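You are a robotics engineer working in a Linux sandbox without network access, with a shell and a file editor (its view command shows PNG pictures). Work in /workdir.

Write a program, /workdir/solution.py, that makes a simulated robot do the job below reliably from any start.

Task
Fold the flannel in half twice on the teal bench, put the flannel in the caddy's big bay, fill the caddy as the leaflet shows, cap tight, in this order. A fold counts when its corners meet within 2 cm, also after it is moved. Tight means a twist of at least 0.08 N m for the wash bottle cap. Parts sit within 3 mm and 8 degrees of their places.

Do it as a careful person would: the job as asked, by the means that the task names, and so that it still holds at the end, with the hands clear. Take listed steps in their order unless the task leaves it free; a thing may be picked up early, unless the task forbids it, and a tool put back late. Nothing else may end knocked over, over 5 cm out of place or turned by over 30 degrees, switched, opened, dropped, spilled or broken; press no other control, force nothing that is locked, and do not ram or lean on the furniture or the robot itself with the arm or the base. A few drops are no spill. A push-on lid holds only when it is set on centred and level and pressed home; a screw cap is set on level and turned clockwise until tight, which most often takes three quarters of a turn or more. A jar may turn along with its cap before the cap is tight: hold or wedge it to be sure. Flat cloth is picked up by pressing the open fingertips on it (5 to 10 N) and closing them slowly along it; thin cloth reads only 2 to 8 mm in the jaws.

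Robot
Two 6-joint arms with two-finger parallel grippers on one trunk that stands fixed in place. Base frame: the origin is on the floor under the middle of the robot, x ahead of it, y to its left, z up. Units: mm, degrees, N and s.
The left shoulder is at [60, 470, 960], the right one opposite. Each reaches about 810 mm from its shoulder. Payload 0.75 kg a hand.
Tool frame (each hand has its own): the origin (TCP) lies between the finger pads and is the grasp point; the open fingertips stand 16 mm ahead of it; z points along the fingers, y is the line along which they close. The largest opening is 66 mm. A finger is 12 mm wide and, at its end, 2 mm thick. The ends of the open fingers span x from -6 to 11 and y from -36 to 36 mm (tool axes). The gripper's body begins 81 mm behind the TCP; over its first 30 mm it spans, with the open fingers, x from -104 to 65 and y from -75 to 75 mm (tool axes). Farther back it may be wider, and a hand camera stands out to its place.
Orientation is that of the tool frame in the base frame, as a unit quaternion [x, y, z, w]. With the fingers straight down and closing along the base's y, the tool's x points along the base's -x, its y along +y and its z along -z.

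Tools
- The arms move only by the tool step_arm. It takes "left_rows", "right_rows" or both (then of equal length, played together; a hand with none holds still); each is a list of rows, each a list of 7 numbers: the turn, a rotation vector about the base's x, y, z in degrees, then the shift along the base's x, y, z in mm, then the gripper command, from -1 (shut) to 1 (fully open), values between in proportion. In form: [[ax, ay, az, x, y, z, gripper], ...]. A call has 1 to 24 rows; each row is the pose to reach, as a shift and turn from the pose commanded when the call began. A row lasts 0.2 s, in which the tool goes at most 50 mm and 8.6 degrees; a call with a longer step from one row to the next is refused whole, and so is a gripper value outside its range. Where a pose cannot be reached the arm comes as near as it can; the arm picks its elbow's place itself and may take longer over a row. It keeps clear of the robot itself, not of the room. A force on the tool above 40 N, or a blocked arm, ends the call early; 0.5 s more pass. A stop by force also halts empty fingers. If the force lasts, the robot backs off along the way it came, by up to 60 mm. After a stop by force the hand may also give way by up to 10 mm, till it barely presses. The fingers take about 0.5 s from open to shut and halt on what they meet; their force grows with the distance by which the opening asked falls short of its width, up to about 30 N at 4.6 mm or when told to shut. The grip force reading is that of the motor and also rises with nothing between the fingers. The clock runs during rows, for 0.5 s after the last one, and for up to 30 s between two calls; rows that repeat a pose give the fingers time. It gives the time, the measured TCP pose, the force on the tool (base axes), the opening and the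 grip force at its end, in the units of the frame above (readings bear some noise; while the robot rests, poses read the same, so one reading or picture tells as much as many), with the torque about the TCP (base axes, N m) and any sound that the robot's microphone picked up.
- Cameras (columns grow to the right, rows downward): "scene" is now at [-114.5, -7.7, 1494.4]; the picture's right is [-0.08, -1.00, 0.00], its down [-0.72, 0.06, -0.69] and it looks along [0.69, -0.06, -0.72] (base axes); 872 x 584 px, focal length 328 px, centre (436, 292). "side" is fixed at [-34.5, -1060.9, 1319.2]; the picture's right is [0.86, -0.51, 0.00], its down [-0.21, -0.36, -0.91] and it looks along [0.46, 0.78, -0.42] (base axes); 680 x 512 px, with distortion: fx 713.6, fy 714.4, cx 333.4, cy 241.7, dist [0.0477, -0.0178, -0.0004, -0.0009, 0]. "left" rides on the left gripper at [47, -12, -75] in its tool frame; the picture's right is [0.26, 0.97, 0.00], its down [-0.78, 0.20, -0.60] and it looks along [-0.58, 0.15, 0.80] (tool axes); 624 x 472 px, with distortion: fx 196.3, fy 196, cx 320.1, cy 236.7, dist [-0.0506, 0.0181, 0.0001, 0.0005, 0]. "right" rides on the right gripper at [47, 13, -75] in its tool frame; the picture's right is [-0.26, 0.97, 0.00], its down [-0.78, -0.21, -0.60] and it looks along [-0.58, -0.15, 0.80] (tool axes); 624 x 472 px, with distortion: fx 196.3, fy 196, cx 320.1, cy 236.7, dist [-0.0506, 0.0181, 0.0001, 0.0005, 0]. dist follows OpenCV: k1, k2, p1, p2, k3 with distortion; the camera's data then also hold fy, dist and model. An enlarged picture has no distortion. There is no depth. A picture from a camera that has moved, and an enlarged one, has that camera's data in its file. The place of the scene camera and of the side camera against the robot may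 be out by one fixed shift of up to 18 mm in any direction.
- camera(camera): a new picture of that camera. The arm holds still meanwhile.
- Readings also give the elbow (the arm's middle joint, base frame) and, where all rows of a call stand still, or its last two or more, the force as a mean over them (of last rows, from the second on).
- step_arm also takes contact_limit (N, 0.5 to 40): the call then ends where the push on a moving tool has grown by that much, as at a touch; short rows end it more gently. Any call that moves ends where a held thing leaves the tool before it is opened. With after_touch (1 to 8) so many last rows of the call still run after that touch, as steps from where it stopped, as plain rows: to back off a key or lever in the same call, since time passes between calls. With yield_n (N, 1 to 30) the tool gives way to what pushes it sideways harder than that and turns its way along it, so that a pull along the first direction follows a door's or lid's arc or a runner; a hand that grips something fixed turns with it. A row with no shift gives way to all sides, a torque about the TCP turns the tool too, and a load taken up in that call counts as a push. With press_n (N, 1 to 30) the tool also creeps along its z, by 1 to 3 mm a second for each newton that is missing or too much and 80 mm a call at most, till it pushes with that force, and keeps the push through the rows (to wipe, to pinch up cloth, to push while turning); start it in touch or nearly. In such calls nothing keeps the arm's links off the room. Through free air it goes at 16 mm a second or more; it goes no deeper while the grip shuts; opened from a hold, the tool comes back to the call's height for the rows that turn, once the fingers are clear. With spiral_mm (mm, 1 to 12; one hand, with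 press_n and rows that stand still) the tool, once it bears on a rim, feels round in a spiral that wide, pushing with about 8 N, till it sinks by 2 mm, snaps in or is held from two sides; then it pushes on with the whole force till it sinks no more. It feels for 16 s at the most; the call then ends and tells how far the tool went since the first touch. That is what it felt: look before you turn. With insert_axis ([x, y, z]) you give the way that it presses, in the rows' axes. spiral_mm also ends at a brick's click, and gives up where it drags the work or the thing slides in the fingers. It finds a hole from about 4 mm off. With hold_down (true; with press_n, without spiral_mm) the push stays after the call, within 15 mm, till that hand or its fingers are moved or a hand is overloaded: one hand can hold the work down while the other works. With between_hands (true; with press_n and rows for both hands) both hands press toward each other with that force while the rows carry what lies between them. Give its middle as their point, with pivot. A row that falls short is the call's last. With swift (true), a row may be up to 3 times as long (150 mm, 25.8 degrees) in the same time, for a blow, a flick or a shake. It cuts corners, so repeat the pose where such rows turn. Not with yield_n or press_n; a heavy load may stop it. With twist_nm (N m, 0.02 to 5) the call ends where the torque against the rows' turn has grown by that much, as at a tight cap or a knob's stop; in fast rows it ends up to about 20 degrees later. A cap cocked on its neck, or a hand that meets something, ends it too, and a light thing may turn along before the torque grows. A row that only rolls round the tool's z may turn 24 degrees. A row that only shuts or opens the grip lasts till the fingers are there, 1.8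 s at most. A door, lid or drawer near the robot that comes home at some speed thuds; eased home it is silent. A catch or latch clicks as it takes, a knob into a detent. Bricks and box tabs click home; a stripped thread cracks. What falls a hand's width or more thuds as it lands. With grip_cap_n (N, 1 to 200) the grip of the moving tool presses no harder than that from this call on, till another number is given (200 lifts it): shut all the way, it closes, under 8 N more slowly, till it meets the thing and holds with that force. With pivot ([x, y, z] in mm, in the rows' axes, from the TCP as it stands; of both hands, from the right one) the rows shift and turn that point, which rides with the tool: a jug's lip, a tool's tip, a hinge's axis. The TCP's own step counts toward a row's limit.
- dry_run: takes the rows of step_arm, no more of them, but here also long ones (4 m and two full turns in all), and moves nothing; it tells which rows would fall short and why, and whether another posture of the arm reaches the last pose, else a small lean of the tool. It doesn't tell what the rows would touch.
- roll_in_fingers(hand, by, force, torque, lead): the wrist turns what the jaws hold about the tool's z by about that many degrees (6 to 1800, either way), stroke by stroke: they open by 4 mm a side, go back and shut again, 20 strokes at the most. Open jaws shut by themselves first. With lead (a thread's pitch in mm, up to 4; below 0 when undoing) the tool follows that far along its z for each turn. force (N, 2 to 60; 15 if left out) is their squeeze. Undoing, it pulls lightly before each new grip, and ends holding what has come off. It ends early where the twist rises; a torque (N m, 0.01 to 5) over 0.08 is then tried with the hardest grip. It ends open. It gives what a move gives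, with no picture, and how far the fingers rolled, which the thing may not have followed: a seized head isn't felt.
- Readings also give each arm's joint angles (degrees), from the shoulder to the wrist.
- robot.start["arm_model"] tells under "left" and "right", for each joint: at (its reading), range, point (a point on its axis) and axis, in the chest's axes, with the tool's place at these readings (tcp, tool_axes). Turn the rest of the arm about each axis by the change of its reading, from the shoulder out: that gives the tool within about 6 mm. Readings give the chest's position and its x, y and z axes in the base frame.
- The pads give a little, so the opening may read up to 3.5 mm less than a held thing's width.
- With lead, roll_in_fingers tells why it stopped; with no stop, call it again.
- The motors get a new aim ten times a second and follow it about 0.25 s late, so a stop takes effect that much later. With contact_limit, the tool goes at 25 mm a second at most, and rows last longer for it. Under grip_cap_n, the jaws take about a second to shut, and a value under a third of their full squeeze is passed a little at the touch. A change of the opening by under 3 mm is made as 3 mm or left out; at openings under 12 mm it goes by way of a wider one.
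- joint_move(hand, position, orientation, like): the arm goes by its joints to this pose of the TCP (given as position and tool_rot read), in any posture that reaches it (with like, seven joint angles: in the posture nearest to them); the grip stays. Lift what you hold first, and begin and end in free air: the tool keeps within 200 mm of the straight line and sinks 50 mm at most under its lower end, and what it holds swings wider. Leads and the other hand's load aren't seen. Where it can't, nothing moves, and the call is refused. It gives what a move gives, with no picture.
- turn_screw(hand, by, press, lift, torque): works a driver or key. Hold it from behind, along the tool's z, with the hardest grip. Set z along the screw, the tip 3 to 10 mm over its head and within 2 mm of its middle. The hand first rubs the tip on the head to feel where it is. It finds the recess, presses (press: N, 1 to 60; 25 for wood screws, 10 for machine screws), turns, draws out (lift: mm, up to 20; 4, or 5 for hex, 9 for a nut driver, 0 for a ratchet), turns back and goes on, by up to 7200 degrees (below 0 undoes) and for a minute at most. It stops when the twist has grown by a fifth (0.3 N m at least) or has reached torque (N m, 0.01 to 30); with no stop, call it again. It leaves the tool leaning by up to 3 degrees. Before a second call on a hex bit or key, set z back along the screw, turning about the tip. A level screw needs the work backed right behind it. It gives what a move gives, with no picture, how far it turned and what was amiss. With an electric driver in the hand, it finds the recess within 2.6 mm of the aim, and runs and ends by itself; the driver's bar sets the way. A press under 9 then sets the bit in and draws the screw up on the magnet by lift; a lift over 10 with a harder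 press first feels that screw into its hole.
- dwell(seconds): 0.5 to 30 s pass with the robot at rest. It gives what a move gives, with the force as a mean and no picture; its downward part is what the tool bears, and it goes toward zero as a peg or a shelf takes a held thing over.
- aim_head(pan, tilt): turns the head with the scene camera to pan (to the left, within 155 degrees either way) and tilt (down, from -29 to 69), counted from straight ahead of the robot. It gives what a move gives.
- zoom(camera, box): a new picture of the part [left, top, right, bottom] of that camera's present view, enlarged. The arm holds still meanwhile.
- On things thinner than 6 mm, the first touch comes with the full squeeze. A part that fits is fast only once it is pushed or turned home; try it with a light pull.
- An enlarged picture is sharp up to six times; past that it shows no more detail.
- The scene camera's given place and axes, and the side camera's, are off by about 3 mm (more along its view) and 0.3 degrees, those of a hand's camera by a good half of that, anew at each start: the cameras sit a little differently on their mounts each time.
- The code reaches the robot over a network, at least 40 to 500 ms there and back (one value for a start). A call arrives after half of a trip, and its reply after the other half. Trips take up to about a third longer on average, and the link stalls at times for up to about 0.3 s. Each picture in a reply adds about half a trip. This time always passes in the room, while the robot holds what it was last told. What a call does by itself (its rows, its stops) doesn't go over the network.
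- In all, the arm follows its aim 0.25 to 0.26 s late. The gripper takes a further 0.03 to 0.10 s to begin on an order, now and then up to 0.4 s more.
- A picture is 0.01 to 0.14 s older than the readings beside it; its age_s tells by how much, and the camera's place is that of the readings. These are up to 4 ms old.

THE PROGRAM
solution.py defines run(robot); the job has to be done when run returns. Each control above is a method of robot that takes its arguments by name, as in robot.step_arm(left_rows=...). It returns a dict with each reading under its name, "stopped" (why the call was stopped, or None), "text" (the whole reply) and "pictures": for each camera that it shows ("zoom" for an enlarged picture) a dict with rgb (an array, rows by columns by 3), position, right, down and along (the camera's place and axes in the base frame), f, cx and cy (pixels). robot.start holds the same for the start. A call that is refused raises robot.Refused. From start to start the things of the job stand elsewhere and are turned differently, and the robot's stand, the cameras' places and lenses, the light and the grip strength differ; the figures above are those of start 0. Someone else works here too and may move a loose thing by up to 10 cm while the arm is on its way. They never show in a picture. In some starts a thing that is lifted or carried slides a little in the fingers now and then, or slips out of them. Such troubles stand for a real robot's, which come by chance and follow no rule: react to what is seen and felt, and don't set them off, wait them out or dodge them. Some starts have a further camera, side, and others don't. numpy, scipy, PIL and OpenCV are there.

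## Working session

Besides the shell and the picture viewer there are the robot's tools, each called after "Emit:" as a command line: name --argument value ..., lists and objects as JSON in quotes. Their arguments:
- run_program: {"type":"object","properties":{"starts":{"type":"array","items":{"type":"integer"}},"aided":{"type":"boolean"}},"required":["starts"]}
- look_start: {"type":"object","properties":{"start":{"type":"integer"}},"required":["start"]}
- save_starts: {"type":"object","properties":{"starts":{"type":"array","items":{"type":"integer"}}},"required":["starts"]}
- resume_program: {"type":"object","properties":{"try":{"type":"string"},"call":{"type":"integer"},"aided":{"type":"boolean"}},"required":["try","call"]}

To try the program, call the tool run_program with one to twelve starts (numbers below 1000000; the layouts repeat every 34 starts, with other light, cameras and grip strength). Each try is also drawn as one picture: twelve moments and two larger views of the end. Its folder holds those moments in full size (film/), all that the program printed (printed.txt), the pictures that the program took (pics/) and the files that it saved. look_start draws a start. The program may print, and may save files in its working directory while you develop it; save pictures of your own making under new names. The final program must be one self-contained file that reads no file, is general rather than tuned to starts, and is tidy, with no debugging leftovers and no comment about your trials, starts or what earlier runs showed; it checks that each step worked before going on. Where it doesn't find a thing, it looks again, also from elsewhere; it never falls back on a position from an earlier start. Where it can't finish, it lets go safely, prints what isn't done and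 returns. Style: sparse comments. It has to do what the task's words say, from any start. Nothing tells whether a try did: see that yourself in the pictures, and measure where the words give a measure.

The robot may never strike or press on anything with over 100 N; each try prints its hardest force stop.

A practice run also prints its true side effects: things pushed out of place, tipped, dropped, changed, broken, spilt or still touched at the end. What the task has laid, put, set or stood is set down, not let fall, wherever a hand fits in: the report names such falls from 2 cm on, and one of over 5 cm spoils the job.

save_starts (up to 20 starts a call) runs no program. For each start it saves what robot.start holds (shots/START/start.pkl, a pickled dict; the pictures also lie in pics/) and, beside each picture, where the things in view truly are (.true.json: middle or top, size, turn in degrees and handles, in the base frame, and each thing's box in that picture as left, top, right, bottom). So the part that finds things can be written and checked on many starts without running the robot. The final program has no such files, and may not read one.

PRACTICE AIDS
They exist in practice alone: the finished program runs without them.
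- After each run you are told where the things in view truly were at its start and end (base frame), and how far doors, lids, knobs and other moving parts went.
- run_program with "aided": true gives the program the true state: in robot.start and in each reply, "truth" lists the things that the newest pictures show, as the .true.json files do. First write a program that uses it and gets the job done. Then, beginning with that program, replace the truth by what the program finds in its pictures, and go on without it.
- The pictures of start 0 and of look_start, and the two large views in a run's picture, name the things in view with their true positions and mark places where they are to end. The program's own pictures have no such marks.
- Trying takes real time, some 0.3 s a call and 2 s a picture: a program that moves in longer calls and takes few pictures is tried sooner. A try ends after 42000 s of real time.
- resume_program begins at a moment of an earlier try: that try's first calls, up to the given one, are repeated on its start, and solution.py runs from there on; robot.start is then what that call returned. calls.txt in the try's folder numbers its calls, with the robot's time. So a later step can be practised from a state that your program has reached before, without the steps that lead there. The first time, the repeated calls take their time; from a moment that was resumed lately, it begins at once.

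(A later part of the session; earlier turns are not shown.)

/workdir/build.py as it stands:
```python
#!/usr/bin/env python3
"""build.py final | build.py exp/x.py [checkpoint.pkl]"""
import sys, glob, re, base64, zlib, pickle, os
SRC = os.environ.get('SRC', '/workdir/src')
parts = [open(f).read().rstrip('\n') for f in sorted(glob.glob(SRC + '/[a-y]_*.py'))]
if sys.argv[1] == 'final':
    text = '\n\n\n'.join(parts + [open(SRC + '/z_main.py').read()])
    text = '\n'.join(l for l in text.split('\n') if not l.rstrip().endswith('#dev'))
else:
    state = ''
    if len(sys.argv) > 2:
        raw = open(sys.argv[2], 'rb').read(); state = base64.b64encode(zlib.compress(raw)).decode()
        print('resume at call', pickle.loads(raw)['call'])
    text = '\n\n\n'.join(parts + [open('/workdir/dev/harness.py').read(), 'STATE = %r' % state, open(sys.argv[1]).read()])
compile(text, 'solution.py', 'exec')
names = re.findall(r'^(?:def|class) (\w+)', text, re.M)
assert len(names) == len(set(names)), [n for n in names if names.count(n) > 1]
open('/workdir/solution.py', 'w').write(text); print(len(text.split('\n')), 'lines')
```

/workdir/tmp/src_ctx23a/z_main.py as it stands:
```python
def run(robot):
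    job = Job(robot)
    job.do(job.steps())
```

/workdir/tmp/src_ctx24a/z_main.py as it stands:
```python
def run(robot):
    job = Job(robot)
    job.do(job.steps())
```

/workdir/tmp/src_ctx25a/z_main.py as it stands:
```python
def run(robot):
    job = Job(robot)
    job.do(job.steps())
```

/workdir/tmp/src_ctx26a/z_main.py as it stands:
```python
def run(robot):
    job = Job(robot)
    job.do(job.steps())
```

```bash
cd /workdir && ./build.py final && python3 -m pyflakes solution.py 2>/dev/null | head; python3 -c "import ast;ast.parse(open('solution.py').read())"; grep -c "" solution.py; grep -n "note(\|checkpoint\|#dev" solution.py | head; cp solution.py tmp/final_231.py; cp -r src tmp/src_231
```

```text
2155 lines
2154
```

Emit:
run_program --starts '[1054,1055,1056,1057,1058,1059,1060,1061,1062,1063,1064,1065]'

```text
start 1054: the program ran to its end; ended at 734 s after 378 calls; force stops 0; side effects: none; picture: runs/231_start1054/film.png
truly, at the start (base frame, mm): flannel middle [431.0, 273.0, 741.0], its own corners [[231.0, 368.0, 741.0], [333.0, 84.0, 741.0], [621.0, 180.0, 741.0], [519.0, 465.0, 743.0]], 100% lying open; teal bench top [570.0, 80.0, 740.0], turned -90.0 degrees; caddy's big bay top [501.0, -70.0, 748.0], turned -90.0 degrees; velvet record brush middle [349.0, -418.0, 758.0], turned -81.0 degrees; record wash bottle middle [443.0, -451.0, 780.0], turned 168.0 degrees; record weight middle [442.0, -272.0, 758.0], turned -60.0 degrees; spindle adapter middle [570.0, -318.0, 749.0], turned 134.0 degrees; spindle adapter middle [652.0, -247.0, 749.0], turned -53.0 degrees; stylus brush middle [673.0, -386.0, 760.0], turned -169.0 degrees; wash bottle cap middle [291.0, -245.0, 749.0], turned -62.0 degrees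; record care caddy middle [435.0, -70.0, 761.0], turned -90.0 degrees
truly, at the end (base frame, mm): flannel middle [524.0, -35.0, 755.0], its own corners [[593.0, 26.0, 749.0], [588.0, 26.0, 753.0], [590.0, 25.0, 751.0], [592.0, 23.0, 751.0]], 25% lying open; teal bench top [570.0, 80.0, 740.0], turned -90.0 degrees; caddy's big bay top [502.0, -70.0, 748.0], turned -90.0 degrees; velvet record brush middle [305.0, -34.0, 772.0], turned -90.0 degrees; record wash bottle middle [308.0, -134.0, 794.0], turned -91.0 degrees; record weight middle [367.0, -10.0, 772.0], turned -30.0 degrees; spindle adapter middle [367.0, -74.0, 763.0], turned 174.0 degrees; spindle adapter middle [367.0, -74.0, 781.0], turned -8.0 degrees; stylus brush middle [373.0, -134.0, 774.0], turned -139.0 degrees; wash bottle cap middle [308.0, -134.0, 829.0], turned -46.0 degrees; brush stand middle [545.0, -235.0, 749.0], turned 180.0 degrees

start 1055: the program ran to its end; ended at 980 s after 483 calls; force stops 0; side effects: none; picture: runs/231_start1055/film.png
truly, at the start (base frame, mm): flannel middle [464.0, 303.0, 741.0], its own corners [[309.0, 461.0, 741.0], [306.0, 160.0, 741.0], [610.0, 151.0, 741.0], [612.0, 453.0, 743.0]], 100% lying open; teal bench top [570.0, 130.0, 740.0], turned -90.0 degrees; caddy's big bay top [501.0, -20.0, 748.0], turned -90.0 degrees; velvet record brush middle [295.0, -239.0, 758.0], turned -92.0 degrees; record wash bottle middle [714.0, -272.0, 780.0], turned -80.0 degrees; record weight middle [364.0, -228.0, 758.0], turned 132.0 degrees; spindle adapter middle [444.0, -363.0, 749.0], turned 64.0 degrees; spindle adapter middle [470.0, -269.0, 749.0], turned 37.0 degrees; stylus brush middle [531.0, -256.0, 760.0],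 turned 161.0 degrees; wash bottle cap middle [359.0, -161.0, 749.0], turned -168.0 degrees; record care caddy middle [435.0, -20.0, 761.0], turned -90.0 degrees; brush stand middle [545.0, -185.0, 749.0], turned -180.0 degrees
truly, at the end (base frame, mm): flannel middle [525.0, 17.0, 755.0], its own corners [[594.0, 69.0, 749.0], [593.0, 79.0, 751.0], [594.0, 78.0, 749.0], [594.0, 75.0, 753.0]], 24% lying open; teal bench top [570.0, 130.0, 740.0], turned -90.0 degrees; caddy's big bay top [503.0, -18.0, 748.0], turned -90.0 degrees; velvet record brush middle [307.0, 16.0, 772.0], turned -89.0 degrees; record wash bottle middle [310.0, -84.0, 794.0], turned 1.0 degrees; record weight middle [368.0, 41.0, 772.0], turned 147.0 degrees; spindle adapter middle [369.0, -23.0, 781.0], turned 108.0 degrees; spindle adapter middle [369.0, -23.0, 763.0], turned 68.0 degrees; stylus brush middle [375.0, -84.0, 774.0], turned -42.0 degrees; wash bottle cap middle [310.0, -84.0, 829.0], turned 176.0 degrees; brush stand middle [545.0, -185.0, 749.0], turned -180.0 degrees

start 1056: the program ran to its end; ended at 891 s after 384 calls; force stops 0; side effects: none; picture: runs/231_start1056/film.png
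truly, at the start (base frame, mm): flannel middle [479.0, 171.0, 741.0], its own corners [[301.0, 303.0, 741.0], [347.0, 6.0, 741.0], [647.0, 44.0, 741.0], [602.0, 343.0, 743.0]], 100% lying open; teal bench top [570.0, 30.0, 740.0], turned -90.0 degrees; caddy's big bay top [501.0, -120.0, 748.0], turned -90.0 degrees; velvet record brush middle [469.0, -365.0, 758.0], turned 143.0 degrees; record wash bottle middle [564.0, -380.0, 780.0], turned 85.0 degrees; record weight middle [645.0, -340.0, 758.0], turned 82.0 degrees; spindle adapter middle [305.0, -300.0, 749.0], turned -61.0 degrees; spindle adapter middle [351.0, -424.0, 749.0], turned -62.0 degrees; stylus brush middle [466.0, -280.0, 760.0], turned -121.0 degrees; wash bottle cap middle [417.0, -254.0, 749.0], turned 8.0 degrees; brush stand middle [545.0, -285.0, 749.0], turned 180.0 degrees; record care caddy middle [435.0, -120.0, 761.0], turned -90.0 degrees
truly, at the end (base frame, mm): flannel middle [525.0, -78.0, 756.0], its own corners [[593.0, -25.0, 749.0], [594.0, -24.0, 753.0], [593.0, -25.0, 752.0], [587.0, -24.0, 749.0]], 23% lying open; teal bench top [570.0, 30.0, 740.0], turned -90.0 degrees; caddy's big bay top [502.0, -120.0, 748.0], turned -90.0 degrees; velvet record brush middle [306.0, -84.0, 772.0], turned -90.0 degrees; record wash bottle middle [308.0, -184.0, 794.0], turned 179.0 degrees; record weight middle [368.0, -59.0, 772.0], turned 118.0 degrees; spindle adapter middle [368.0, -124.0, 781.0], turned -46.0 degrees; spindle adapter middle [367.0, -123.0, 763.0], turned -32.0 degrees; stylus brush middle [374.0, -184.0, 774.0], turned -107.0 degrees; wash bottle cap middle [308.0, -184.0, 829.0], turned -31.0 degrees; brush stand middle [545.0, -285.0, 749.0], turned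 180.0 degrees

start 1057: the program ran to its end; ended at 767 s after 392 calls; force stops 0; side effects: none; picture: runs/231_start1057/film.png
truly, at the start (base frame, mm): flannel middle [491.0, 261.0, 741.0], its own corners [[360.0, 440.0, 741.0], [314.0, 141.0, 741.0], [613.0, 89.0, 741.0], [659.0, 388.0, 743.0]], 100% lying open; teal bench top [620.0, 80.0, 740.0], turned -90.0 degrees; caddy's big bay top [551.0, -70.0, 748.0], turned -90.0 degrees; velvet record brush middle [344.0, -290.0, 758.0], turned 174.0 degrees; record wash bottle middle [439.0, -342.0, 780.0], turned -13.0 degrees; record weight middle [504.0, -406.0, 758.0], turned -84.0 degrees; spindle adapter middle [714.0, -255.0, 749.0], turned 42.0 degrees; spindle adapter middle [501.0, -245.0, 749.0], turned -79.0 degrees; stylus brush middle [508.0, -315.0, 760.0], turned -99.0 degrees; wash bottle cap middle [394.0, -219.0, 749.0], turned 13.0 degrees; record care caddy middle [485.0, -70.0, 761.0], turned -90.0 degrees; brush stand middle [595.0, -235.0, 749.0], turned 180.0 degrees
truly, at the end (base frame, mm): flannel middle [568.0, -30.0, 755.0], its own corners [[644.0, 24.0, 749.0], [628.0, 26.0, 750.0], [628.0, 24.0, 749.0], [635.0, 24.0, 766.0]], 24% lying open; teal bench top [620.0, 80.0, 740.0], turned -90.0 degrees; caddy's big bay top [552.0, -70.0, 748.0], turned -90.0 degrees; velvet record brush middle [356.0, -34.0, 772.0], turned -90.0 degrees; record wash bottle middle [358.0, -134.0, 794.0], turned 89.0 degrees; record weight middle [417.0, -10.0, 772.0], turned -40.0 degrees; spindle adapter middle [418.0, -74.0, 781.0], turned 101.0 degrees; spindle adapter middle [417.0, -74.0, 763.0], turned -79.0 degrees; stylus brush middle [424.0, -133.0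, 774.0], turned -69.0 degrees; wash bottle cap middle [358.0, -134.0, 829.0], turned -3.0 degrees; brush stand middle [595.0, -235.0, 749.0], turned 180.0 degrees

start 1058: the program ran to its end; ended at 733 s after 372 calls; force stops 0; side effects: none; picture: runs/231_start1058/film.png
truly, at the start (base frame, mm): flannel middle [519.0, 258.0, 741.0], its own corners [[383.0, 433.0, 741.0], [345.0, 134.0, 741.0], [646.0, 90.0, 741.0], [684.0, 389.0, 743.0]], 100% lying open; teal bench top [620.0, 80.0, 740.0], turned -90.0 degrees; caddy's big bay top [551.0, -70.0, 748.0], turned -90.0 degrees; velvet record brush middle [380.0, -375.0, 758.0], turned -107.0 degrees; record wash bottle middle [440.0, -266.0, 780.0], turned 75.0 degrees; record weight middle [704.0, -277.0, 758.0], turned 93.0 degrees; spindle adapter middle [324.0, -231.0, 749.0], turned -134.0 degrees; spindle adapter middle [578.0, -318.0, 749.0], turned -81.0 degrees; stylus brush middle [517.0, -269.0, 760.0], turned 115.0 degrees; wash bottle cap middle [482.0, -336.0, 749.0], turned 50.0 degrees; record care caddy middle [485.0, -70.0, 761.0], turned -90.0 degrees; brush stand middle [595.0, -235.0, 749.0], turned -180.0 degrees
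truly, at the end (base frame, mm): flannel middle [574.0, -34.0, 755.0], its own corners [[644.0, 25.0, 749.0], [644.0, 26.0, 752.0], [643.0, 26.0, 749.0], [636.0, 24.0, 750.0]], 24% lying open; teal bench top [620.0, 80.0, 740.0], turned -90.0 degrees; caddy's big bay top [552.0, -70.0, 748.0], turned -90.0 degrees; velvet record brush middle [356.0, -33.0, 772.0], turned -90.0 degrees; record wash bottle middle [358.0, -133.0, 794.0], turned 178.0 degrees; record weight middle [418.0, -9.0, 772.0], turned 122.0 degrees; spindle adapter middle [418.0, -73.0, 781.0], turned -134.0 degrees; spindle adapter middle [417.0, -73.0, 763.0], turned -52.0 degrees; stylus brush middle [424.0, -133.0, 774.0], turned 129.0 degrees; wash bottle cap middle [358.0, -133.0, 829.0], turned 78.0 degrees; brush stand middle [595.0, -235.0, 749.0], turned -180.0 degrees

start 1059: the program ran to its end; ended at 762 s after 408 calls; force stops 0; side effects: none; picture: runs/231_start1059/film.png
truly, at the start (base frame, mm): flannel middle [511.0, 173.0, 741.0], its own corners [[325.0, 294.0, 741.0], [388.0, -1.0, 741.0], [686.0, 56.0, 741.0], [624.0, 351.0, 743.0]], 100% lying open; teal bench top [670.0, -20.0, 740.0], turned -90.0 degrees; caddy's big bay top [601.0, -170.0, 748.0], turned -90.0 degrees; velvet record brush middle [376.0, -417.0, 758.0], turned 109.0 degrees; record wash bottle middle [774.0, -379.0, 780.0], turned -127.0 degrees; record weight middle [617.0, -405.0, 758.0], turned -59.0 degrees; spindle adapter middle [705.0, -391.0, 749.0], turned -115.0 degrees; spindle adapter middle [483.0, -492.0, 749.0], turned -58.0 degrees; stylus brush middle [503.0, -429.0, 760.0], turned -48.0 degrees; wash bottle cap middle [541.0, -360.0, 749.0],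 turned -131.0 degrees; brush stand middle [645.0, -335.0, 749.0], turned 180.0 degrees; record care caddy middle [535.0, -170.0, 761.0], turned -90.0 degrees
truly, at the end (base frame, mm): flannel middle [619.0, -131.0, 756.0], its own corners [[693.0, -76.0, 749.0], [681.0, -74.0, 752.0], [679.0, -75.0, 750.0], [685.0, -75.0, 749.0]], 25% lying open; teal bench top [670.0, -20.0, 740.0], turned -90.0 degrees; caddy's big bay top [602.0, -170.0, 748.0], turned -90.0 degrees; velvet record brush middle [404.0, -135.0, 772.0], turned -90.0 degrees; record wash bottle middle [409.0, -234.0, 794.0], turned -180.0 degrees; record weight middle [468.0, -110.0, 772.0], turned -12.0 degrees; spindle adapter middle [468.0, -174.0, 781.0], turned -85.0 degrees; spindle adapter middle [468.0, -174.0, 763.0], turned -58.0 degrees; stylus brush middle [474.0, -234.0, 774.0], turned -16.0 degrees; wash bottle cap middle [409.0, -234.0, 829.0], turned -115.0 degrees; record care caddy middle [535.0, -170.0, 761.0], turned -90.0 degrees; brush stand middle [645.0, -335.0, 749.0], turned 180.0 degrees

start 1060: the program ran to its end; ended at 871 s after 399 calls; force stops 0; side effects: none; picture: runs/231_start1060/film.png
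truly, at the start (base frame, mm): flannel middle [492.0, 287.0, 741.0], its own corners [[321.0, 427.0, 741.0], [351.0, 127.0, 741.0], [654.0, 151.0, 741.0], [623.0, 452.0, 743.0]], 100% lying open; teal bench top [620.0, 80.0, 740.0], turned -90.0 degrees; caddy's big bay top [551.0, -70.0, 748.0], turned -90.0 degrees; velvet record brush middle [372.0, -266.0, 758.0], turned 72.0 degrees; record wash bottle middle [409.0, -362.0, 780.0], turned -19.0 degrees; record weight middle [497.0, -355.0, 758.0], turned 144.0 degrees; spindle adapter middle [519.0, -226.0, 749.0], turned -63.0 degrees; spindle adapter middle [686.0, -356.0, 749.0], turned -48.0 degrees; stylus brush middle [657.0, -205.0, 760.0], turned -172.0 degrees; wash bottle cap middle [499.0, -288.0, 749.0], turned -121.0 degrees; record care caddy middle [485.0, -70.0, 761.0], turned -90.0 degrees; brush stand middle [595.0, -235.0, 749.0], turned 180.0 degrees
truly, at the end (base frame, mm): flannel middle [570.0, -34.0, 755.0], its own corners [[641.0, 26.0, 749.0], [636.0, 26.0, 754.0], [635.0, 26.0, 752.0], [640.0, 26.0, 751.0]], 24% lying open; teal bench top [620.0, 80.0, 740.0], turned -90.0 degrees; caddy's big bay top [552.0, -70.0, 748.0], turned -90.0 degrees; velvet record brush middle [355.0, -34.0, 772.0], turned 90.0 degrees; record wash bottle middle [359.0, -134.0, 794.0], turned 90.0 degrees; record weight middle [417.0, -9.0, 772.0], turned -179.0 degrees; spindle adapter middle [418.0, -74.0, 781.0], turned -48.0 degrees; spindle adapter middle [417.0, -74.0, 763.0], turned -18.0 degrees; stylus brush middle [423.0, -133.0, 774.0], turned -157.0 degrees; wash bottle cap middle [359.0, -134.0, 829.0], turned -91.0 degrees

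start 1061: the program ran to its end; ended at 810 s after 392 calls; force stops 0; side effects: none; picture: runs/231_start1061/film.png
truly, at the start (base frame, mm): flannel middle [402.0, 266.0, 741.0], its own corners [[246.0, 423.0, 741.0], [245.0, 121.0, 741.0], [549.0, 115.0, 741.0], [549.0, 417.0, 743.0]], 100% lying open; teal bench top [520.0, 80.0, 740.0], turned -90.0 degrees; caddy's big bay top [451.0, -70.0, 748.0], turned -90.0 degrees; velvet record brush middle [242.0, -269.0, 758.0], turned -115.0 degrees; record wash bottle middle [383.0, -223.0, 780.0], turned -107.0 degrees; record weight middle [517.0, -308.0, 758.0], turned -141.0 degrees; spindle adapter middle [575.0, -392.0, 749.0], turned -51.0 degrees; spindle adapter middle [320.0, -273.0, 749.0], turned -163.0 degrees; stylus brush middle [401.0, -404.0, 760.0], turned 43.0 degrees; wash bottle cap middle [670.0, -215.0, 749.0], turned -3.0 degrees; record care caddy middle [385.0, -70.0, 761.0], turned -90.0 degrees; brush stand middle [495.0, -235.0, 749.0], turned 180.0 degrees; leaflet middle [698.0, 66.0, 873.0], turned -88.0 degrees
truly, at the end (base frame, mm): flannel middle [477.0, -42.0, 755.0], its own corners [[543.0, 13.0, 749.0], [542.0, 26.0, 751.0], [543.0, 24.0, 750.0], [532.0, 26.0, 753.0]], 24% lying open; teal bench top [520.0, 80.0, 740.0], turned -90.0 degrees; caddy's big bay top [452.0, -70.0, 748.0], turned -90.0 degrees; velvet record brush middle [255.0, -33.0, 777.0], turned -90.0 degrees; record wash bottle middle [258.0, -134.0, 794.0], turned -90.0 degrees; record weight middle [317.0, -10.0, 772.0], turned -96.0 degrees; spindle adapter middle [317.0, -75.0, 763.0], turned -6.0 degrees; spindle adapter middle [317.0, -73.0, 781.0], turned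 -134.0 degrees; stylus brush middle [323.0, -134.0, 774.0], turned 73.0 degrees; wash bottle cap middle [258.0, -134.0, 829.0], turned 42.0 degrees; brush stand middle [495.0, -235.0, 749.0], turned 180.0 degrees

start 1062: the program ran to its end; ended at 789 s after 363 calls; force stops 0; side effects: none; picture: runs/231_start1062/film.png
truly, at the start (base frame, mm): flannel middle [473.0, 139.0, 741.0], its own corners [[279.0, 246.0, 741.0], [363.0, -44.0, 741.0], [657.0, 35.0, 741.0], [572.0, 325.0, 743.0]], 100% lying open; teal bench top [620.0, -20.0, 740.0], turned -90.0 degrees; caddy's big bay top [551.0, -170.0, 748.0], turned -90.0 degrees; velvet record brush middle [380.0, -457.0, 758.0], turned 79.0 degrees; record wash bottle middle [299.0, -397.0, 780.0], turned 139.0 degrees; record weight middle [536.0, -434.0, 758.0], turned -77.0 degrees; spindle adapter middle [678.0, -541.0, 749.0], turned 123.0 degrees; spindle adapter middle [672.0, -350.0, 749.0], turned 26.0 degrees; stylus brush middle [502.0, -345.0, 760.0], turned 83.0 degrees; wash bottle cap middle [505.0, -545.0, 749.0], turned -125.0 degrees; brush stand middle [595.0, -335.0, 749.0], turned 180.0 degrees; record care caddy middle [485.0, -170.0, 761.0], turned -90.0 degrees
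truly, at the end (base frame, mm): flannel middle [575.0, -133.0, 755.0], its own corners [[643.0, -74.0, 749.0], [643.0, -74.0, 753.0], [643.0, -75.0, 751.0], [635.0, -74.0, 750.0]], 23% lying open; teal bench top [620.0, -20.0, 740.0], turned -90.0 degrees; caddy's big bay top [552.0, -170.0, 748.0], turned -90.0 degrees; velvet record brush middle [355.0, -134.0, 772.0], turned 90.0 degrees; record wash bottle middle [358.0, -234.0, 794.0], turned 90.0 degrees; record weight middle [417.0, -110.0, 772.0], turned -32.0 degrees; spindle adapter middle [417.0, -174.0, 781.0], turned 173.0 degrees; spindle adapter middle [418.0, -174.0, 763.0], turned 58.0 degrees; stylus brush middle [423.0, -233.0, 774.0], turned 98.0 degrees; wash bottle cap middle [358.0, -234.0, 829.0], turned -64.0 degrees; brush stand middle [595.0, -335.0, 749.0], turned 180.0 degrees; record care caddy middle [485.0, -170.0, 761.0], turned -90.0 degrees

start 1063: the program ran to its end; ended at 780 s after 405 calls; force stops 0; side effects: none; picture: runs/231_start1063/film.png
truly, at the start (base frame, mm): flannel middle [475.0, 216.0, 741.0], its own corners [[327.0, 381.0, 741.0], [310.0, 80.0, 741.0], [613.0, 57.0, 741.0], [630.0, 358.0, 743.0]], 100% lying open; teal bench top [570.0, 30.0, 740.0], turned -90.0 degrees; caddy's big bay top [501.0, -120.0, 748.0], turned -90.0 degrees; velvet record brush middle [295.0, -314.0, 758.0], turned -89.0 degrees; record wash bottle middle [475.0, -273.0, 780.0], turned -32.0 degrees; record weight middle [428.0, -413.0, 758.0], turned -83.0 degrees; spindle adapter middle [529.0, -392.0, 749.0], turned 111.0 degrees; spindle adapter middle [599.0, -304.0, 749.0], turned 91.0 degrees; stylus brush middle [384.0, -315.0, 760.0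], turned -133.0 degrees; wash bottle cap middle [245.0, -268.0, 749.0], turned -85.0 degrees; brush stand middle [545.0, -285.0, 749.0], turned 180.0 degrees; record care caddy middle [435.0, -120.0, 761.0], turned -90.0 degrees
truly, at the end (base frame, mm): flannel middle [527.0, -85.0, 757.0], its own corners [[595.0, -45.0, 749.0], [595.0, -26.0, 752.0], [595.0, -27.0, 750.0], [588.0, -30.0, 749.0]], 22% lying open; teal bench top [570.0, 30.0, 740.0], turned -90.0 degrees; caddy's big bay top [503.0, -121.0, 748.0], turned -90.0 degrees; velvet record brush middle [307.0, -83.0, 772.0], turned -90.0 degrees; record wash bottle middle [309.0, -184.0, 794.0], turned -2.0 degrees; record weight middle [368.0, -60.0, 772.0], turned -39.0 degrees; spindle adapter middle [369.0, -125.0, 763.0], turned 141.0 degrees; spindle adapter middle [368.0, -125.0, 781.0], turned 136.0 degrees; stylus brush middle [374.0, -184.0, 774.0], turned -119.0 degrees; wash bottle cap middle [309.0, -184.0, 829.0], turned -42.0 degrees; brush stand middle [545.0, -285.0, 749.0], turned 180.0 degrees; record care caddy middle [436.0, -121.0, 761.0], turned -90.0 degrees

start 1064: the program ran to its end; ended at 781 s after 392 calls; force stops 0; side effects: none; picture: runs/231_start1064/film.png
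truly, at the start (base frame, mm): flannel middle [421.0, 226.0, 741.0], its own corners [[281.0, 398.0, 741.0], [250.0, 98.0, 741.0], [552.0, 60.0, 741.0], [583.0, 361.0, 743.0]], 100% lying open; teal bench top [570.0, 30.0, 740.0], turned -90.0 degrees; caddy's big bay top [501.0, -120.0, 748.0], turned -90.0 degrees; velvet record brush middle [295.0, -291.0, 758.0], turned 59.0 degrees; record wash bottle middle [445.0, -276.0, 780.0], turned -82.0 degrees; record weight middle [472.0, -442.0, 758.0], turned -153.0 degrees; spindle adapter middle [342.0, -389.0, 749.0], turned -136.0 degrees; spindle adapter middle [607.0, -348.0, 749.0], turned -31.0 degrees; stylus brush middle [637.0, -192.0, 760.0], turned 139.0 degrees; wash bottle cap middle [677.0, -333.0, 749.0], turned 39.0 degrees; record care caddy middle [435.0, -120.0, 761.0], turned -90.0 degrees; brush stand middle [545.0, -285.0, 749.0], turned -180.0 degrees
truly, at the end (base frame, mm): flannel middle [523.0, -78.0, 756.0], its own corners [[593.0, -24.0, 749.0], [590.0, -24.0, 754.0], [586.0, -24.0, 752.0], [589.0, -24.0, 750.0]], 23% lying open; teal bench top [570.0, 30.0, 740.0], turned -90.0 degrees; caddy's big bay top [502.0, -120.0, 748.0], turned -90.0 degrees; velvet record brush middle [305.0, -84.0, 772.0], turned 90.0 degrees; record wash bottle middle [309.0, -184.0, 794.0], turned 0.0 degrees; record weight middle [368.0, -60.0, 772.0], turned -94.0 degrees; spindle adapter middle [368.0, -124.0, 781.0], turned -106.0 degrees; spindle adapter middle [367.0, -124.0, 763.0], turned 0.0 degrees; stylus brush middle [374.0, -184.0, 774.0], turned 154.0 degrees; wash bottle cap middle [309.0, -184.0, 830.0], turned 74.0 degrees; brush stand middle [545.0, -285.0, 749.0], turned -180.0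 degrees

start 1065: the program ran to its end; ended at 824 s after 431 calls; force stops 0; side effects: none; picture: runs/231_start1065/film.png
truly, at the start (base frame, mm): flannel middle [491.0, 264.0, 741.0], its own corners [[358.0, 441.0, 741.0], [315.0, 143.0, 741.0], [615.0, 93.0, 741.0], [658.0, 392.0, 743.0]], 100% lying open; teal bench top [620.0, 80.0, 740.0], turned -90.0 degrees; caddy's big bay top [551.0, -70.0, 748.0], turned -90.0 degrees; velvet record brush middle [307.0, -242.0, 758.0], turned -93.0 degrees; record wash bottle middle [507.0, -358.0, 780.0], turned -22.0 degrees; record weight middle [528.0, -256.0, 758.0], turned -112.0 degrees; spindle adapter middle [408.0, -257.0, 749.0], turned -22.0 degrees; spindle adapter middle [334.0, -360.0, 749.0], turned 13.0 degrees; stylus brush middle [559.0, -325.0, 760.0], turned 96.0 degrees; wash bottle cap middle [516.0, -416.0, 749.0], turned -169.0 degrees; record care caddy middle [485.0, -70.0, 761.0], turned -90.0 degrees; brush stand middle [595.0, -235.0, 749.0], turned 180.0 degrees
truly, at the end (base frame, mm): flannel middle [575.0, -35.0, 755.0], its own corners [[642.0, 26.0, 749.0], [642.0, 26.0, 752.0], [642.0, 25.0, 751.0], [635.0, 23.0, 750.0]], 23% lying open; teal bench top [620.0, 80.0, 740.0], turned -90.0 degrees; caddy's big bay top [551.0, -71.0, 748.0], turned -90.0 degrees; velvet record brush middle [355.0, -35.0, 772.0], turned -90.0 degrees; record wash bottle middle [358.0, -135.0, 794.0], turned 89.0 degrees; record weight middle [417.0, -10.0, 772.0], turned -97.0 degrees; spindle adapter middle [417.0, -74.0, 763.0], turned -7.0 degrees; spindle adapter middle [416.0, -74.0, 781.0], turned 41.0 degrees; stylus brush middle [423.0, -134.0, 774.0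], turned 126.0 degrees; wash bottle cap middle [358.0, -135.0, 829.0], turned -131.0 degrees; brush stand middle [595.0, -235.0, 749.0], turned 180.0 degrees
```

```bash
cd /workdir; for d in runs/231_*; do echo "$d: $(cat $d/printed.txt | head -3)"; done; cat src/p_parts.py
```

```text
runs/231_start1054: 
runs/231_start1055: 
runs/231_start1056: 
runs/231_start1057: 
runs/231_start1058: 
runs/231_start1059: 
runs/231_start1060: 
runs/231_start1061: 
runs/231_start1062: 
runs/231_start1063: 
runs/231_start1064: 
runs/231_start1065: 
# ---------------------------------------------------------------- the parts

PAD = vec(3.5, 0, 11)
# The ways to hold each kind: height of the pads, width, whether it is round there, squeeze, and a cost.
HOLDS = {
    "weight": [(29, 28, True, 30, 0)],
    "adapter": [(9.5, 38, True, 20, 0)],
    "stylus brush": [(27.5, 24.6, True, 15, 0)],
    "velvet brush": [(22, 34, False, 20, 0)],
    "bottle": [(48, 36, False, 15, 0), (72, 16, True, 20, 35)],
    "cap": [(9.5, 27, True, 12, 0)],
}
# The leaflet's steps: part, its place and turn in the caddy, and the height of what it has to pass over.
SEATS = [("weight", SHORT_PEG, 0, 30.5), ("adapter", TALL_PEG, 0, 42.5), ("adapter", TALL_PEG + 18 * UP, 0, 42.5),
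         ("stylus brush", SOCKET, 0, 28), ("velvet brush", LONG_FRAME, 90, RIM), ("bottle", SQUARE_FRAME, 0, 28)]
CAP_ON, CAP_TRAVEL = 73.0, 6.0


class Part:
    def __init__(self, name):
        self.name, self.T, self.seat, self.upset = name, None, None, False

    @property
    def kind(self):
        return KINDS[self.name]


def grips(kind, T, hold):
    """The tool poses that give this hold of a part at T, each with a cost.
    A part that has fallen over is best taken aslant, so that the hand can right it."""
    height, _, is_round = hold[:3]
    if lies(T):
        foot = heading(-T[:3, 2])
        poses = [(abs(lean - 50) / 3, side, hand_pose(apply(T, UP * (height + 1.5)) + UP * abs(side) / 8, foot + turn, lean, foot))
                 for turn in (0, 180) for lean in (50, 43, 20, 0, -20, -40) for side in (0, -12, 12, -24, 24)]
    elif not stands(T):
        poses = [(53 - lean, 0, hand_pose(apply(T, UP * (height - 2.5)), facing, lean))
                 for facing in range(0, 360, 15) for lean in (53, 45)]
    else:
        poses = [(abs(lean) / 2, side, T @ hand_pose((0, 0, height + abs(lean) / 20), facing, lean))
                 for facing in range(0, 360, 15 if is_round else kind.turn)
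                 for lean in (0, 8, 16, 23, 30, 36, 42, 48, -8, -16)
                 for side in ((0,) if is_round else (0, -10, 10, -20, 20, -30, 30))]
    return [(cost + 2 * abs(side) + 40 * bool(side), P @ pose(R=rot((side * DEG, 0, 0))) @ pose(-PAD)) for cost, side, P in poses]


def crowding(free):
    return np.inf if free < 2.5 else max(0, 12 - free) ** 2 / 3


class Parts(Bench):
    """Finds the loose parts and moves them with the right hand."""

    def __init__(self, robot):
        super().__init__(robot)
        self.parts = [Part(name) for name in KINDS for _ in range(2 if name == "adapter" else 1)]
        self.load = None

    def known(self, but=None):
        for part in self.parts:
            if part.seat is not None:
                part.T = self.caddy @ part.seat
        return [part for part in self.parts if part.T is not None and part is not but]

    @property
    def trunk(self):
        return Solid(flat_pose(self.right.error[6] - 115, 0), 300, 700, -100, 95)

    def solids(self, but=None):
        room = [self.trunk, Solid(self.leaflet @ pose((87, 0, 0)), 90, 214, 0, 310)]
        return room + caddy_solids(self.caddy) + [s for part in self.known(but) for s in part_solids(part.kind, part.T)]

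    # Finding

    def take_stock(self, view, low, high):
        """Brings the places of the loose parts up to date from a view of the bench within these bounds."""
        view = copy.copy(view)
        view.hide(apply(self.caddy, box_corners((-165, -103, 0), (165, 103, RIM))), 1)
        view.hide(apply(self.leaflet, PAGE * (1, 0.98, 1)), 0)
        for part in self.known():
            if part.seat is not None:
                view.hide(apply(part.T, part.kind.points), 2)
        for name, kind in KINDS.items():
            loose = [part for part in self.parts if part.name == name and part.seat is None]
            rests = kind.rests if any(part.upset for part in loose) else kind.rests[:len(loose) > 0]
            hits = [hit for rest in rests for hit in spot_parts(view, kind, low, high, rest)]
            for score, fit in sorted(hits, key=lambda hit: -hit[0] - 1.5 * hit[1].share):
                moves = [25 if part.T is None else norm((part.T - fit.T)[:2, 3]) for part in loose]
                if loose and min(moves) < 115 and view.sees(view.project(apply(fit.T, kind.middle)), 0):
                    note('  stock', name, score, fit.share, fit.count, fit.T[:3, 3], fit.T[:3, 2])  #dev
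                    part = loose.pop(np.argmin(moves))
                    part.T = shifted(fit.T, UP * (BENCH - apply(fit.T, kind.points)[:, 2].min()))
                    view.hide(apply(fit.T, kind.points), 2)

    def outlooks(self, near=None):
        """Views of the bench, with their bounds: from the hand about a place, from the head, then from all over."""
        arm = self.right
        low, high = self.area + vec(-220, -520, 0), self.area + vec(330, -40, 0)
        spots = [low + (high - low) * vec(a, b, 0) for a, b in ((0.6, 0.75), (0.25, 0.75), (0.25, 0.3), (0.7, 0.3))]
        for spot in ([] if near is None else [near]) + [None] + spots + [self.caddy[:3, 3]]:
            if spot is None:
                self.park(arm)
                yield self.scene(box_corners(low, high + 40 * UP)), low, high
                continue
            way, far = arm.bearing(spot), norm((spot - arm.shoulder)[:2])
            p = arm.shoulder + toward(way) * np.clip(far + 55, 260, 570)
            self.travel(hand_pose(vec(*p[:2], BENCH + 160), way, np.clip((far - 480) / 6, 0, 40)), width=OPEN)
            yield arm.look(np.r_[ring(150, 0), ring(110, 70)] + vec(*spot[:2], BENCH)), spot - 150, spot + 150

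    def search(self, wanted, near=None):
        """Looks about until these parts are found. Returns whether they are."""
        for k, (view, low, high) in enumerate(self.outlooks(near)):
            keep_view(view, what='search', low=low, high=high)  #dev
            for part in wanted:
                part.upset |= part.T is None and (k > 1 or near is not None)
            self.take_stock(view, low, high)
            if all(part.T is not None for part in wanted):
                return True
        return False

    def closely(self, part, doubt, view=None):
        """The pose of a part that is about where it is thought to be, as the hand sees it; else None."""
        view = view or self.right.look(widened(apply(part.T, part.kind.box), 18 + doubt))
        for other in self.known(part):
            if norm(apply(other.T, other.kind.middle) - view.eye) < norm(apply(part.T, part.kind.middle) - view.eye):
                view.hide(apply(other.T, other.kind.points))
        guesses = part.kind.either_way(part.T) if part.upset and doubt > 2 else [part.T]
        hits = [(*locate(view, part.kind, T, standing_doubt(part.kind, T, doubt, 2, 1.5 * doubt)), T) for T in guesses]
        evidence = [fit.count * (fit.share - 0.55) for fit, *_ in hits]
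        reverse = cap_reversed(view, hits[0][0].T) if part.name == "cap" else evidence[-1] > evidence[0] + 4
        fit, score, guess = hits[-1 if reverse else 0]
        note('  closely', part.name, score, fit.share, fit.count, gap(fit.T, part.T) / vec(1, 1, 1, DEG, DEG, DEG))  #dev
        keep_view(view, what='closely', name=part.name, T=fit.T, guess=part.T)  #dev
        enough = np.interp(score, (0.05, 0.1, 0.35, 0.4, 0.7, 0.9), (1.1, 0.8, 0.6, 0.5, 0.5, 0.38))
        return as_level_as(fit.T, guess) if fit.share > enough else None

    def in_hand(self, part, view, held):
        """The pose of the held part in the tool frame, or None if it is not seen there."""
        guess = view.tool @ held
        axes = lever(guess[:3, 3] - apply(view.tool, PAD)) @ np.kron(np.eye(2), view.tool[:3, :3])
        for doubt in ((1, 0.4, 1.5, 0.8, 1.2, 0.8), (4, 0.6, 4, 2, 8, 3)):
            fit, score = locate(view, part.kind, guess, axes @ np.diag(doubt * vec(1, 1, 1, DEG, DEG, DEG)))
            note('  in hand', part.name, score, fit.share, fit.count, gap(inv(view.tool) @ fit.T, held) / vec(1, 1, 1, DEG, DEG, DEG))  #dev
            keep_view(view, what='held', name=part.name, T=fit.T, guess=guess)  #dev
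            if fit.share > 0.58 and fit.count > 30:
                return inv(view.tool) @ fit.T
        return None

    def caddy_in(self, view):
        """The caddy's pose as this view from the hand shows it."""
        for part in self.known():
            view.hide(apply(part.T, part.kind.points), 4)
        view.hide(apply(self.caddy, box_corners((-22, -93, 10), (155, 93, 24))))
        sigma = vec(2, 2, 2, 0.3 * DEG, 0.3 * DEG, 0.5 * DEG)
        fit = fit_caddy(view, self.caddy, np.diag(sigma ** 2))
        note('  caddy', fit.share, fit.count, gap(fit.T, self.caddy) / vec(1, 1, 1, DEG, DEG, DEG))  #dev
        if fit.share < 0.55 or fit.count < 60:
            return None
        self.caddy = flat_pose(*fit.T[:2, 3], heading(fit.T[:3, 0]))
        return fit.T

    # Planning

    def awkwardness(self, T):
        """A cost of this pose for the right arm; infinite if it is out of its range."""
        arm = self.right
        roll = abs(wrap(facing_of(T) - arm.bearing(T[:3, 3])))
        stretch, (bend, down) = arm.stretch(T), arm.bend(T)
        cramped = apply(T, BODY)[:, 2].min() < BENCH + 7 or self.trunk.distance(apply(T, (0, 0, -WRIST))) < 95
        if stretch > -3 or roll > 125 or bend > 115 or down < 0 or cramped:
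            return np.inf
        return roll / 15 + max(0, stretch + 25) / 4 + max(0, 22 - bend)

    def grasps(self, part):
        """Ways to take a part, cheapest first: cost, tool pose in the part's frame, hold."""
        ways = []
        for hold in HOLDS[part.name]:
            ways += [(hold[4] + cost + self.awkwardness(T), inv(part.T) @ T, hold) for cost, T in grips(part.kind, part.T, hold)]
        ways = [way for way in ways if way[0] < np.inf]
        solids = self.solids(part)
        for hold in HOLDS[part.name]:
            chosen = [k for k, way in enumerate(ways) if way[2] is hold]
            if chosen:
                poses = [part.T @ ways[k][1] @ pose((0, 0, -back)) for k in chosen for back in (0, 25)]
                room = clearance(poses, hand_points(min(hold[1] + 18, OPEN)), solids).reshape(-1, 2).min(1)
                for k, free in zip(chosen, room):
                    ways[k] = (ways[k][0] + crowding(free), *ways[k][1:])
        return sorted((way for way in ways if way[0] < np.inf), key=lambda way: way[0])

    def placings(self, part, held, width, target):
        """The cheapest way to have the held part at this pose, or at one that looks the same: cost and pose."""
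        turns = [target @ flat_pose(0, 0, yaw, 0) for yaw in range(0, 360, part.kind.turn or 15)]
        poses = [T @ inv(held) for T in turns]
        costs = [self.awkwardness(T) + self.awkwardness(shifted(T, 40 * UP)) if T[2, 2] < -0.55 else np.inf for T in poses]
        room = clearance(poses, hand_points(width + 10), self.solids(part))
        return min(((cost / 2 + crowding(free), T) for cost, free, T in zip(costs, room, turns)), key=lambda way: way[0])

    def travel(self, T, load=None, arm=None, **options):
        """Takes a hand up, over everything and down to T. load: points of what it holds, in its frame."""
        arm = arm or self.right
        arm.sync()
        points = hand_points(arm.width) if load is None else np.r_[hand_points(arm.width), load]
        solids = self.solids() + [Solid(flat_pose(0, 0), 2000, 2000, -100, 20 if load is not None else 85)]
        for height in range(0, 260, 10):
            ends = [arm.raised(end, height) for end in (arm.aim, T)]
            way = arm.arc(*ends, 25)
            if clearance(way, points, solids).min() >= 14:
                break
        arm.go(ends[0], *arm.arc(*ends)[1:], T, **options)

    # Handling

    def still_fits(self, part, G, doubt):
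        """Brings the part's pose up to date from close by. Returns whether the planned grasp of it is still good."""
        planned, part.T = part.T, self.closely(part, doubt)
        if part.T is None or norm(gap(part.T, planned) * vec(1, 1, 0, 0, 0, 40)) > 15:
            return False
        return self.right.stretch(part.T @ G) < 0

    def pick(self, part, target, near=None):
        """Takes a part so that it can be brought to the target. The load is then: part, pose in the hand, hold."""
        arm = self.right
        for _ in range(6):
            if part.T is None and not self.search([part], near):
                raise Trouble(f"the {part.name} was not found")
            ways = self.grasps(part)
            if not ways:
                near, part.T = part.T[:3, 3], None
                continue
            cost, G, hold = min(((cost + min(self.placings(part, inv(G), hold[1], target)[0], 100), G, hold)
                                 for cost, G, hold in ways[:25]), key=lambda way: way[0])
            note('pick', part.name, cost, 'tilt', 180 - tilt_of(G), 'facing', facing_of(part.T @ G), hold)  #dev
            opening, near = min(hold[1] + 18, OPEN), apply(part.T, part.kind.middle)
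            above = max(part.kind.height - hold[0], 15 * lies(part.T)) + 14
            self.travel(part.T @ G @ pose((0, 0, -above - 30)), width=opening)
            if not self.still_fits(part, G, 6):
                continue
            arm.go(part.T @ G @ pose((0, 0, -above)), speed=80, trim=True)
            if not self.still_fits(part, G, 2):
                continue
            arm.go(part.T @ G, speed=50, trim=True)
            arm.settle(part.T @ G, PAD, within=1.2, depth=1.5, turn=2.0, tries=4)
            held = inv(arm.T) @ part.T
            arm.set_width(hold[1] + 5)
            arm.set_width(0, grip_cap_n=hold[3])
            note('  gripped', arm.width, float(arm.value('grasp_force')), gap(held, inv(G))[:3])  #dev
            if abs(arm.width - hold[1] + 1) < 4:
                self.load, part.T = (part, shifted(held, vec(0, -apply(held, UP * hold[0])[1], 0)), hold), None
                return
            self.let_go(part, hold)
        raise Trouble(f"the {part.name} could not be picked up")

    def let_go(self, part, hold):
        arm, self.load = self.right, None
        arm.set_width(min(hold[1] + 9, OPEN), 2)
        arm.go(arm.aim @ pose((0, 0, -(part.kind.height - hold[0] + 25))), speed=60)

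    def held_now(self, part, held, around):
        """Looks at the held part and at these points. Returns the view, and the part's pose in the hand."""
        arm = self.right
        view = arm.look(np.r_[apply(arm.T @ held, widened(part.kind.box, 8)), around])
        seen = self.in_hand(part, view, held)
        if seen is None and arm.width < 10:
            raise Stopped("the fingers hold nothing")
        held = held if seen is None else seen
        view.hide(apply(view.tool @ held, part.kind.points), 5)
        return view, held

    def insert(self, part, held, hold, seat, top):
        """Brings the held part over its seat, lowers it and lets go once it has gone in; else sets it down."""
        arm = self.right
        cost, target = self.placings(part, held, hold[1], self.caddy @ seat)
        if cost == np.inf or not hold[2] and abs(held[1, 2]) > 0.1:
            return self.set_down(part, held, hold)
        seat = inv(self.caddy) @ target
        over = top - seat[2, 3]
        self.travel(shifted(target, UP * (over + 12)) @ inv(held), apply(held, part.kind.points[::7]), speed=130)
        for _ in range(5):
            view, held = self.held_now(part, held, apply(target, ring(80, 0)))
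            caddy = self.caddy_in(view)
            if caddy is None:
                caddy = self.regain_caddy(part, held)
                self.travel(shifted(caddy @ seat, UP * (over + 12)) @ inv(held), apply(held, part.kind.points[::7]))
            target = caddy @ seat
            foot, ready = held[:3, 3], shifted(target, UP * (over + 3)) @ inv(held)
            arm.go(ready, speed=40, trim=True)
            arm.settle(ready, foot, within=1.0, depth=1.5, turn=1.2)
            if norm((apply(arm.T, foot) - target[:3, 3])[:2]) > 4:
                continue
            arm.go(shifted(target, UP * max(over - 8, -1)) @ inv(held), speed=25, trim=True)
            note('  entered', apply(arm.T, foot) - target[:3, 3], over, arm.value('wrist_force'))  #dev
            if apply(arm.T, foot)[2] - target[2, 3] < over - 4:
                arm.go(shifted(target, -2 * UP) @ inv(held), speed=35)
                note('  down', apply(arm.T, foot) - target[:3, 3], arm.value('wrist_force'))  #dev
                if np.abs(apply(arm.T, foot) - target[:3, 3]).max() < 4:
                    part.seat = seat
                    return self.let_go(part, hold)
            arm.go(shifted(target, UP * (over + 7)) @ inv(held), speed=40)
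        self.set_down(part, held, hold)

    def regain_caddy(self, part, held):
        """With a part in the hand: finds the caddy again in a wide view, or else with the scene camera."""
        view = self.right.look()
        view.hide(apply(view.tool @ held, part.kind.points), 5)
        caddy = self.caddy_in(view)
        if caddy is None:
            self.find_caddy()
        return self.caddy if caddy is None else caddy

    def set_down(self, part, held, hold):
        """Puts the held part on a free place of the bench where it is easy to take up again;
        on its side, unless it stood upright."""
        arm, kind, solids = self.right, part.kind, self.solids(part)
        spots = self.area + lattice((-120, -350, 0), (160, -170, 0), 20)
        room = np.min([solid.distance(spots + 10 * UP) for solid in solids], 0)
        spot = spots[np.argmax(np.minimum(room, 90) - abs(np.linalg.norm((spots - arm.shoulder)[:, :2], axis=1) - 400) / 8)]
        rest = np.eye(4)
        if not stands(arm.T @ held):
            rest = kind.on_side @ pose(R=rot(UP * -heading(held[2, :3]) * DEG))
        turns = [flat_pose(*spot[:2], arm.bearing(spot) + yaw) @ rest for yaw in range(-180, 180, 15)]
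        room = clearance([T @ inv(held) for T in turns], hand_points(hold[1] + 10), solids)
        again = [grips(kind, T, hold)[0][1] if lies(T) else T @ inv(held) for T in turns]
        more = clearance(again, hand_points(hold[1] + 18), solids)
        target = turns[np.argmin([self.awkwardness(T @ inv(held)) + min(crowding(free), 500) + min(self.awkwardness(P) + crowding(then), 100)
                                  for T, free, P, then in zip(turns, room, again, more)])]
        note('set down', part.name, spot)  #dev
        self.travel(shifted(target, 20 * UP) @ inv(held), apply(held, kind.points[::7]), speed=130)
        held = self.held_now(part, held, ring(50, 0) + spot)[1]
        arm.go(shifted(target, 6 * UP) @ inv(held), speed=40, trim=True)
        arm.go(shifted(target, -2 * UP) @ inv(held), speed=25, trim=True)
        part.T = target
        self.let_go(part, hold)

    def unload(self):
        if self.load:
            self.rise(self.right, self.right.aim[2, 3] - BENCH + 35)
            self.set_down(*self.load)

    def seated(self, part):
        """How far over its seat the part is seen to stand; None if it is not seen there."""
        self.known()
        view = self.right.look(np.r_[apply(part.T, part.kind.box), apply(self.caddy @ part.seat, ring(80, 0))])
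        caddy = self.caddy_in(copy.copy(view))
        part.T = (self.caddy if caddy is None else caddy) @ part.seat
        planned, seen = part.T, self.closely(part, 2, view)
        if seen is None or norm((seen - planned)[:2, 3]) > 3:
            return None
        return seen[2, 3] - planned[2, 3]

    def put(self, name, seat, top):
        """Puts a part of this kind in a seat of the caddy, and sees that it is there."""
        arm, near = self.right, None
        part = min((part for part in self.parts if part.name == name and part.seat is None), key=lambda part: part.T is None)
        for _ in range(8):
            try:
                self.unload()
                self.pick(part, self.caddy @ seat, near)
                arm.go(arm.raised(arm.aim, arm.aim[2, 3] - BENCH + 15), speed=50)
                self.insert(*self.load, seat, top)
            except Stopped:
                if not self.load or arm.width < 10:
                    near, part.T = apply(arm.T, PAD), None
                    part.seat = seat if norm((near - apply(self.caddy, seat[:3, 3]))[:2]) < 30 else None
                    self.let_go(part, HOLDS[name][0])
            if part.seat is not None:
                rise = self.seated(part)
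                note('SEATED', name, rise)  #dev
                if rise is not None and -6 < rise < 3.5:
                    return
                part.seat = None
        raise Trouble(f"the {name} could not be put in its place")

    # The cap

    def about(self, cap, roll):
        middle = apply(cap.T, 8 * UP)
        return hand_pose(middle, self.right.bearing(middle) + roll) @ pose((-1.5, 0, -PAD[2]))

    def twist(self, cap, by, step):
        """Grips the cap from above and turns it clockwise. Returns whether it resisted."""
        arm, resisted = self.right, False
        turns = np.arange(by / 2, -by / 2 - 0.1, -step)
        arm.go(*(self.about(cap, turn) for turn in np.linspace(arm.roll, turns[0], 4)[1:]), width=42, speed=120)
        arm.settle(self.about(cap, turns[0]), PAD, within=1.0, depth=1.5, turn=1.2)
        arm.set_width(32)
        arm.set_width(0, grip_cap_n=17)
        try:
            if abs(arm.width - 25.5) < 3:
                arm.follow([self.about(cap, turn) for turn in turns[1:]], twist_nm=0.12)
        except Stopped as stop:
            resisted = "torque" in str(stop)
        note('  twist', by, resisted, turns[0] - arm.roll, arm.width, arm.value('wrist_torque'), arm.value('wrist_force'))  #dev
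        arm.set_width(42)
        arm.sync()
        return resisted

    def unhooked(self, cap):
        """How high the cap stands. One that is caught on a fingertip comes free as the loose jaws roll round it."""
        arm, low = self.right, cap.T
        for roll in (40, 60, 80, None):
            rise = self.seated(cap)
            if rise is not None or roll is None:
                return rise
            cap.T = low
            arm.set_width(31)
            arm.go(self.about(cap, arm.roll + roll * np.sign(0.5 - arm.roll)), speed=60)
            arm.set_width(42, 2)

    def screw_down(self, cap):
        """Turns the cap until it is down on the bottle and twice in a row resists the twist."""
        arm = self.right
        self.known()
        above = apply(cap.T, 45 * UP)
        if norm(above - arm.aim[:3, 3]) > 60:
            self.travel(hand_pose(above, arm.bearing(above)), width=42)
        arm.go(hand_pose(above, arm.facing), width=42, speed=80)
        rise, stops = self.seated(cap), 0
        for _ in range(14):
            if rise is None or stops == 2:
                break
            cap.T = shifted(cap.T, rise * UP)
            stops = stops + 1 if self.twist(cap, *((45, 2.5) if stops else (230, 4.8))) else 0
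            rise = self.unhooked(cap)
            note('CAP', rise, stops, [(t['yaw'], t['foot_top_z'][0], t['centre']) for n in ('wash bottle cap', 'record wash bottle') for t in true_thing(self.robot, n)])  #dev
        arm.go(shifted(arm.aim, 40 * UP), speed=60)
        return stops == 2 and rise is not None and rise < -CAP_TRAVEL / 2

    def fill(self):
        self.search(self.parts)
        for name, at, yaw, top in SEATS[sum(part.seat is not None for part in self.parts):]:
            self.put(name, pose(at) @ flat_pose(0, 0, yaw, 0), top)
            checkpoint(self, 'part%d' % sum(p.seat is not None for p in self.parts))  #dev

    def cap_bottle(self):
        bottle, cap = (next(part for part in self.parts if part.name == name) for name in ("bottle", "cap"))
        if cap.seat is None:
            self.put("cap", bottle.seat @ pose((0, 0, CAP_ON)), FLOOR + bottle.kind.height)
        checkpoint(self, 'capon')  #dev
        if not self.screw_down(cap):
            raise Trouble("the cap is not screwed tight")
```

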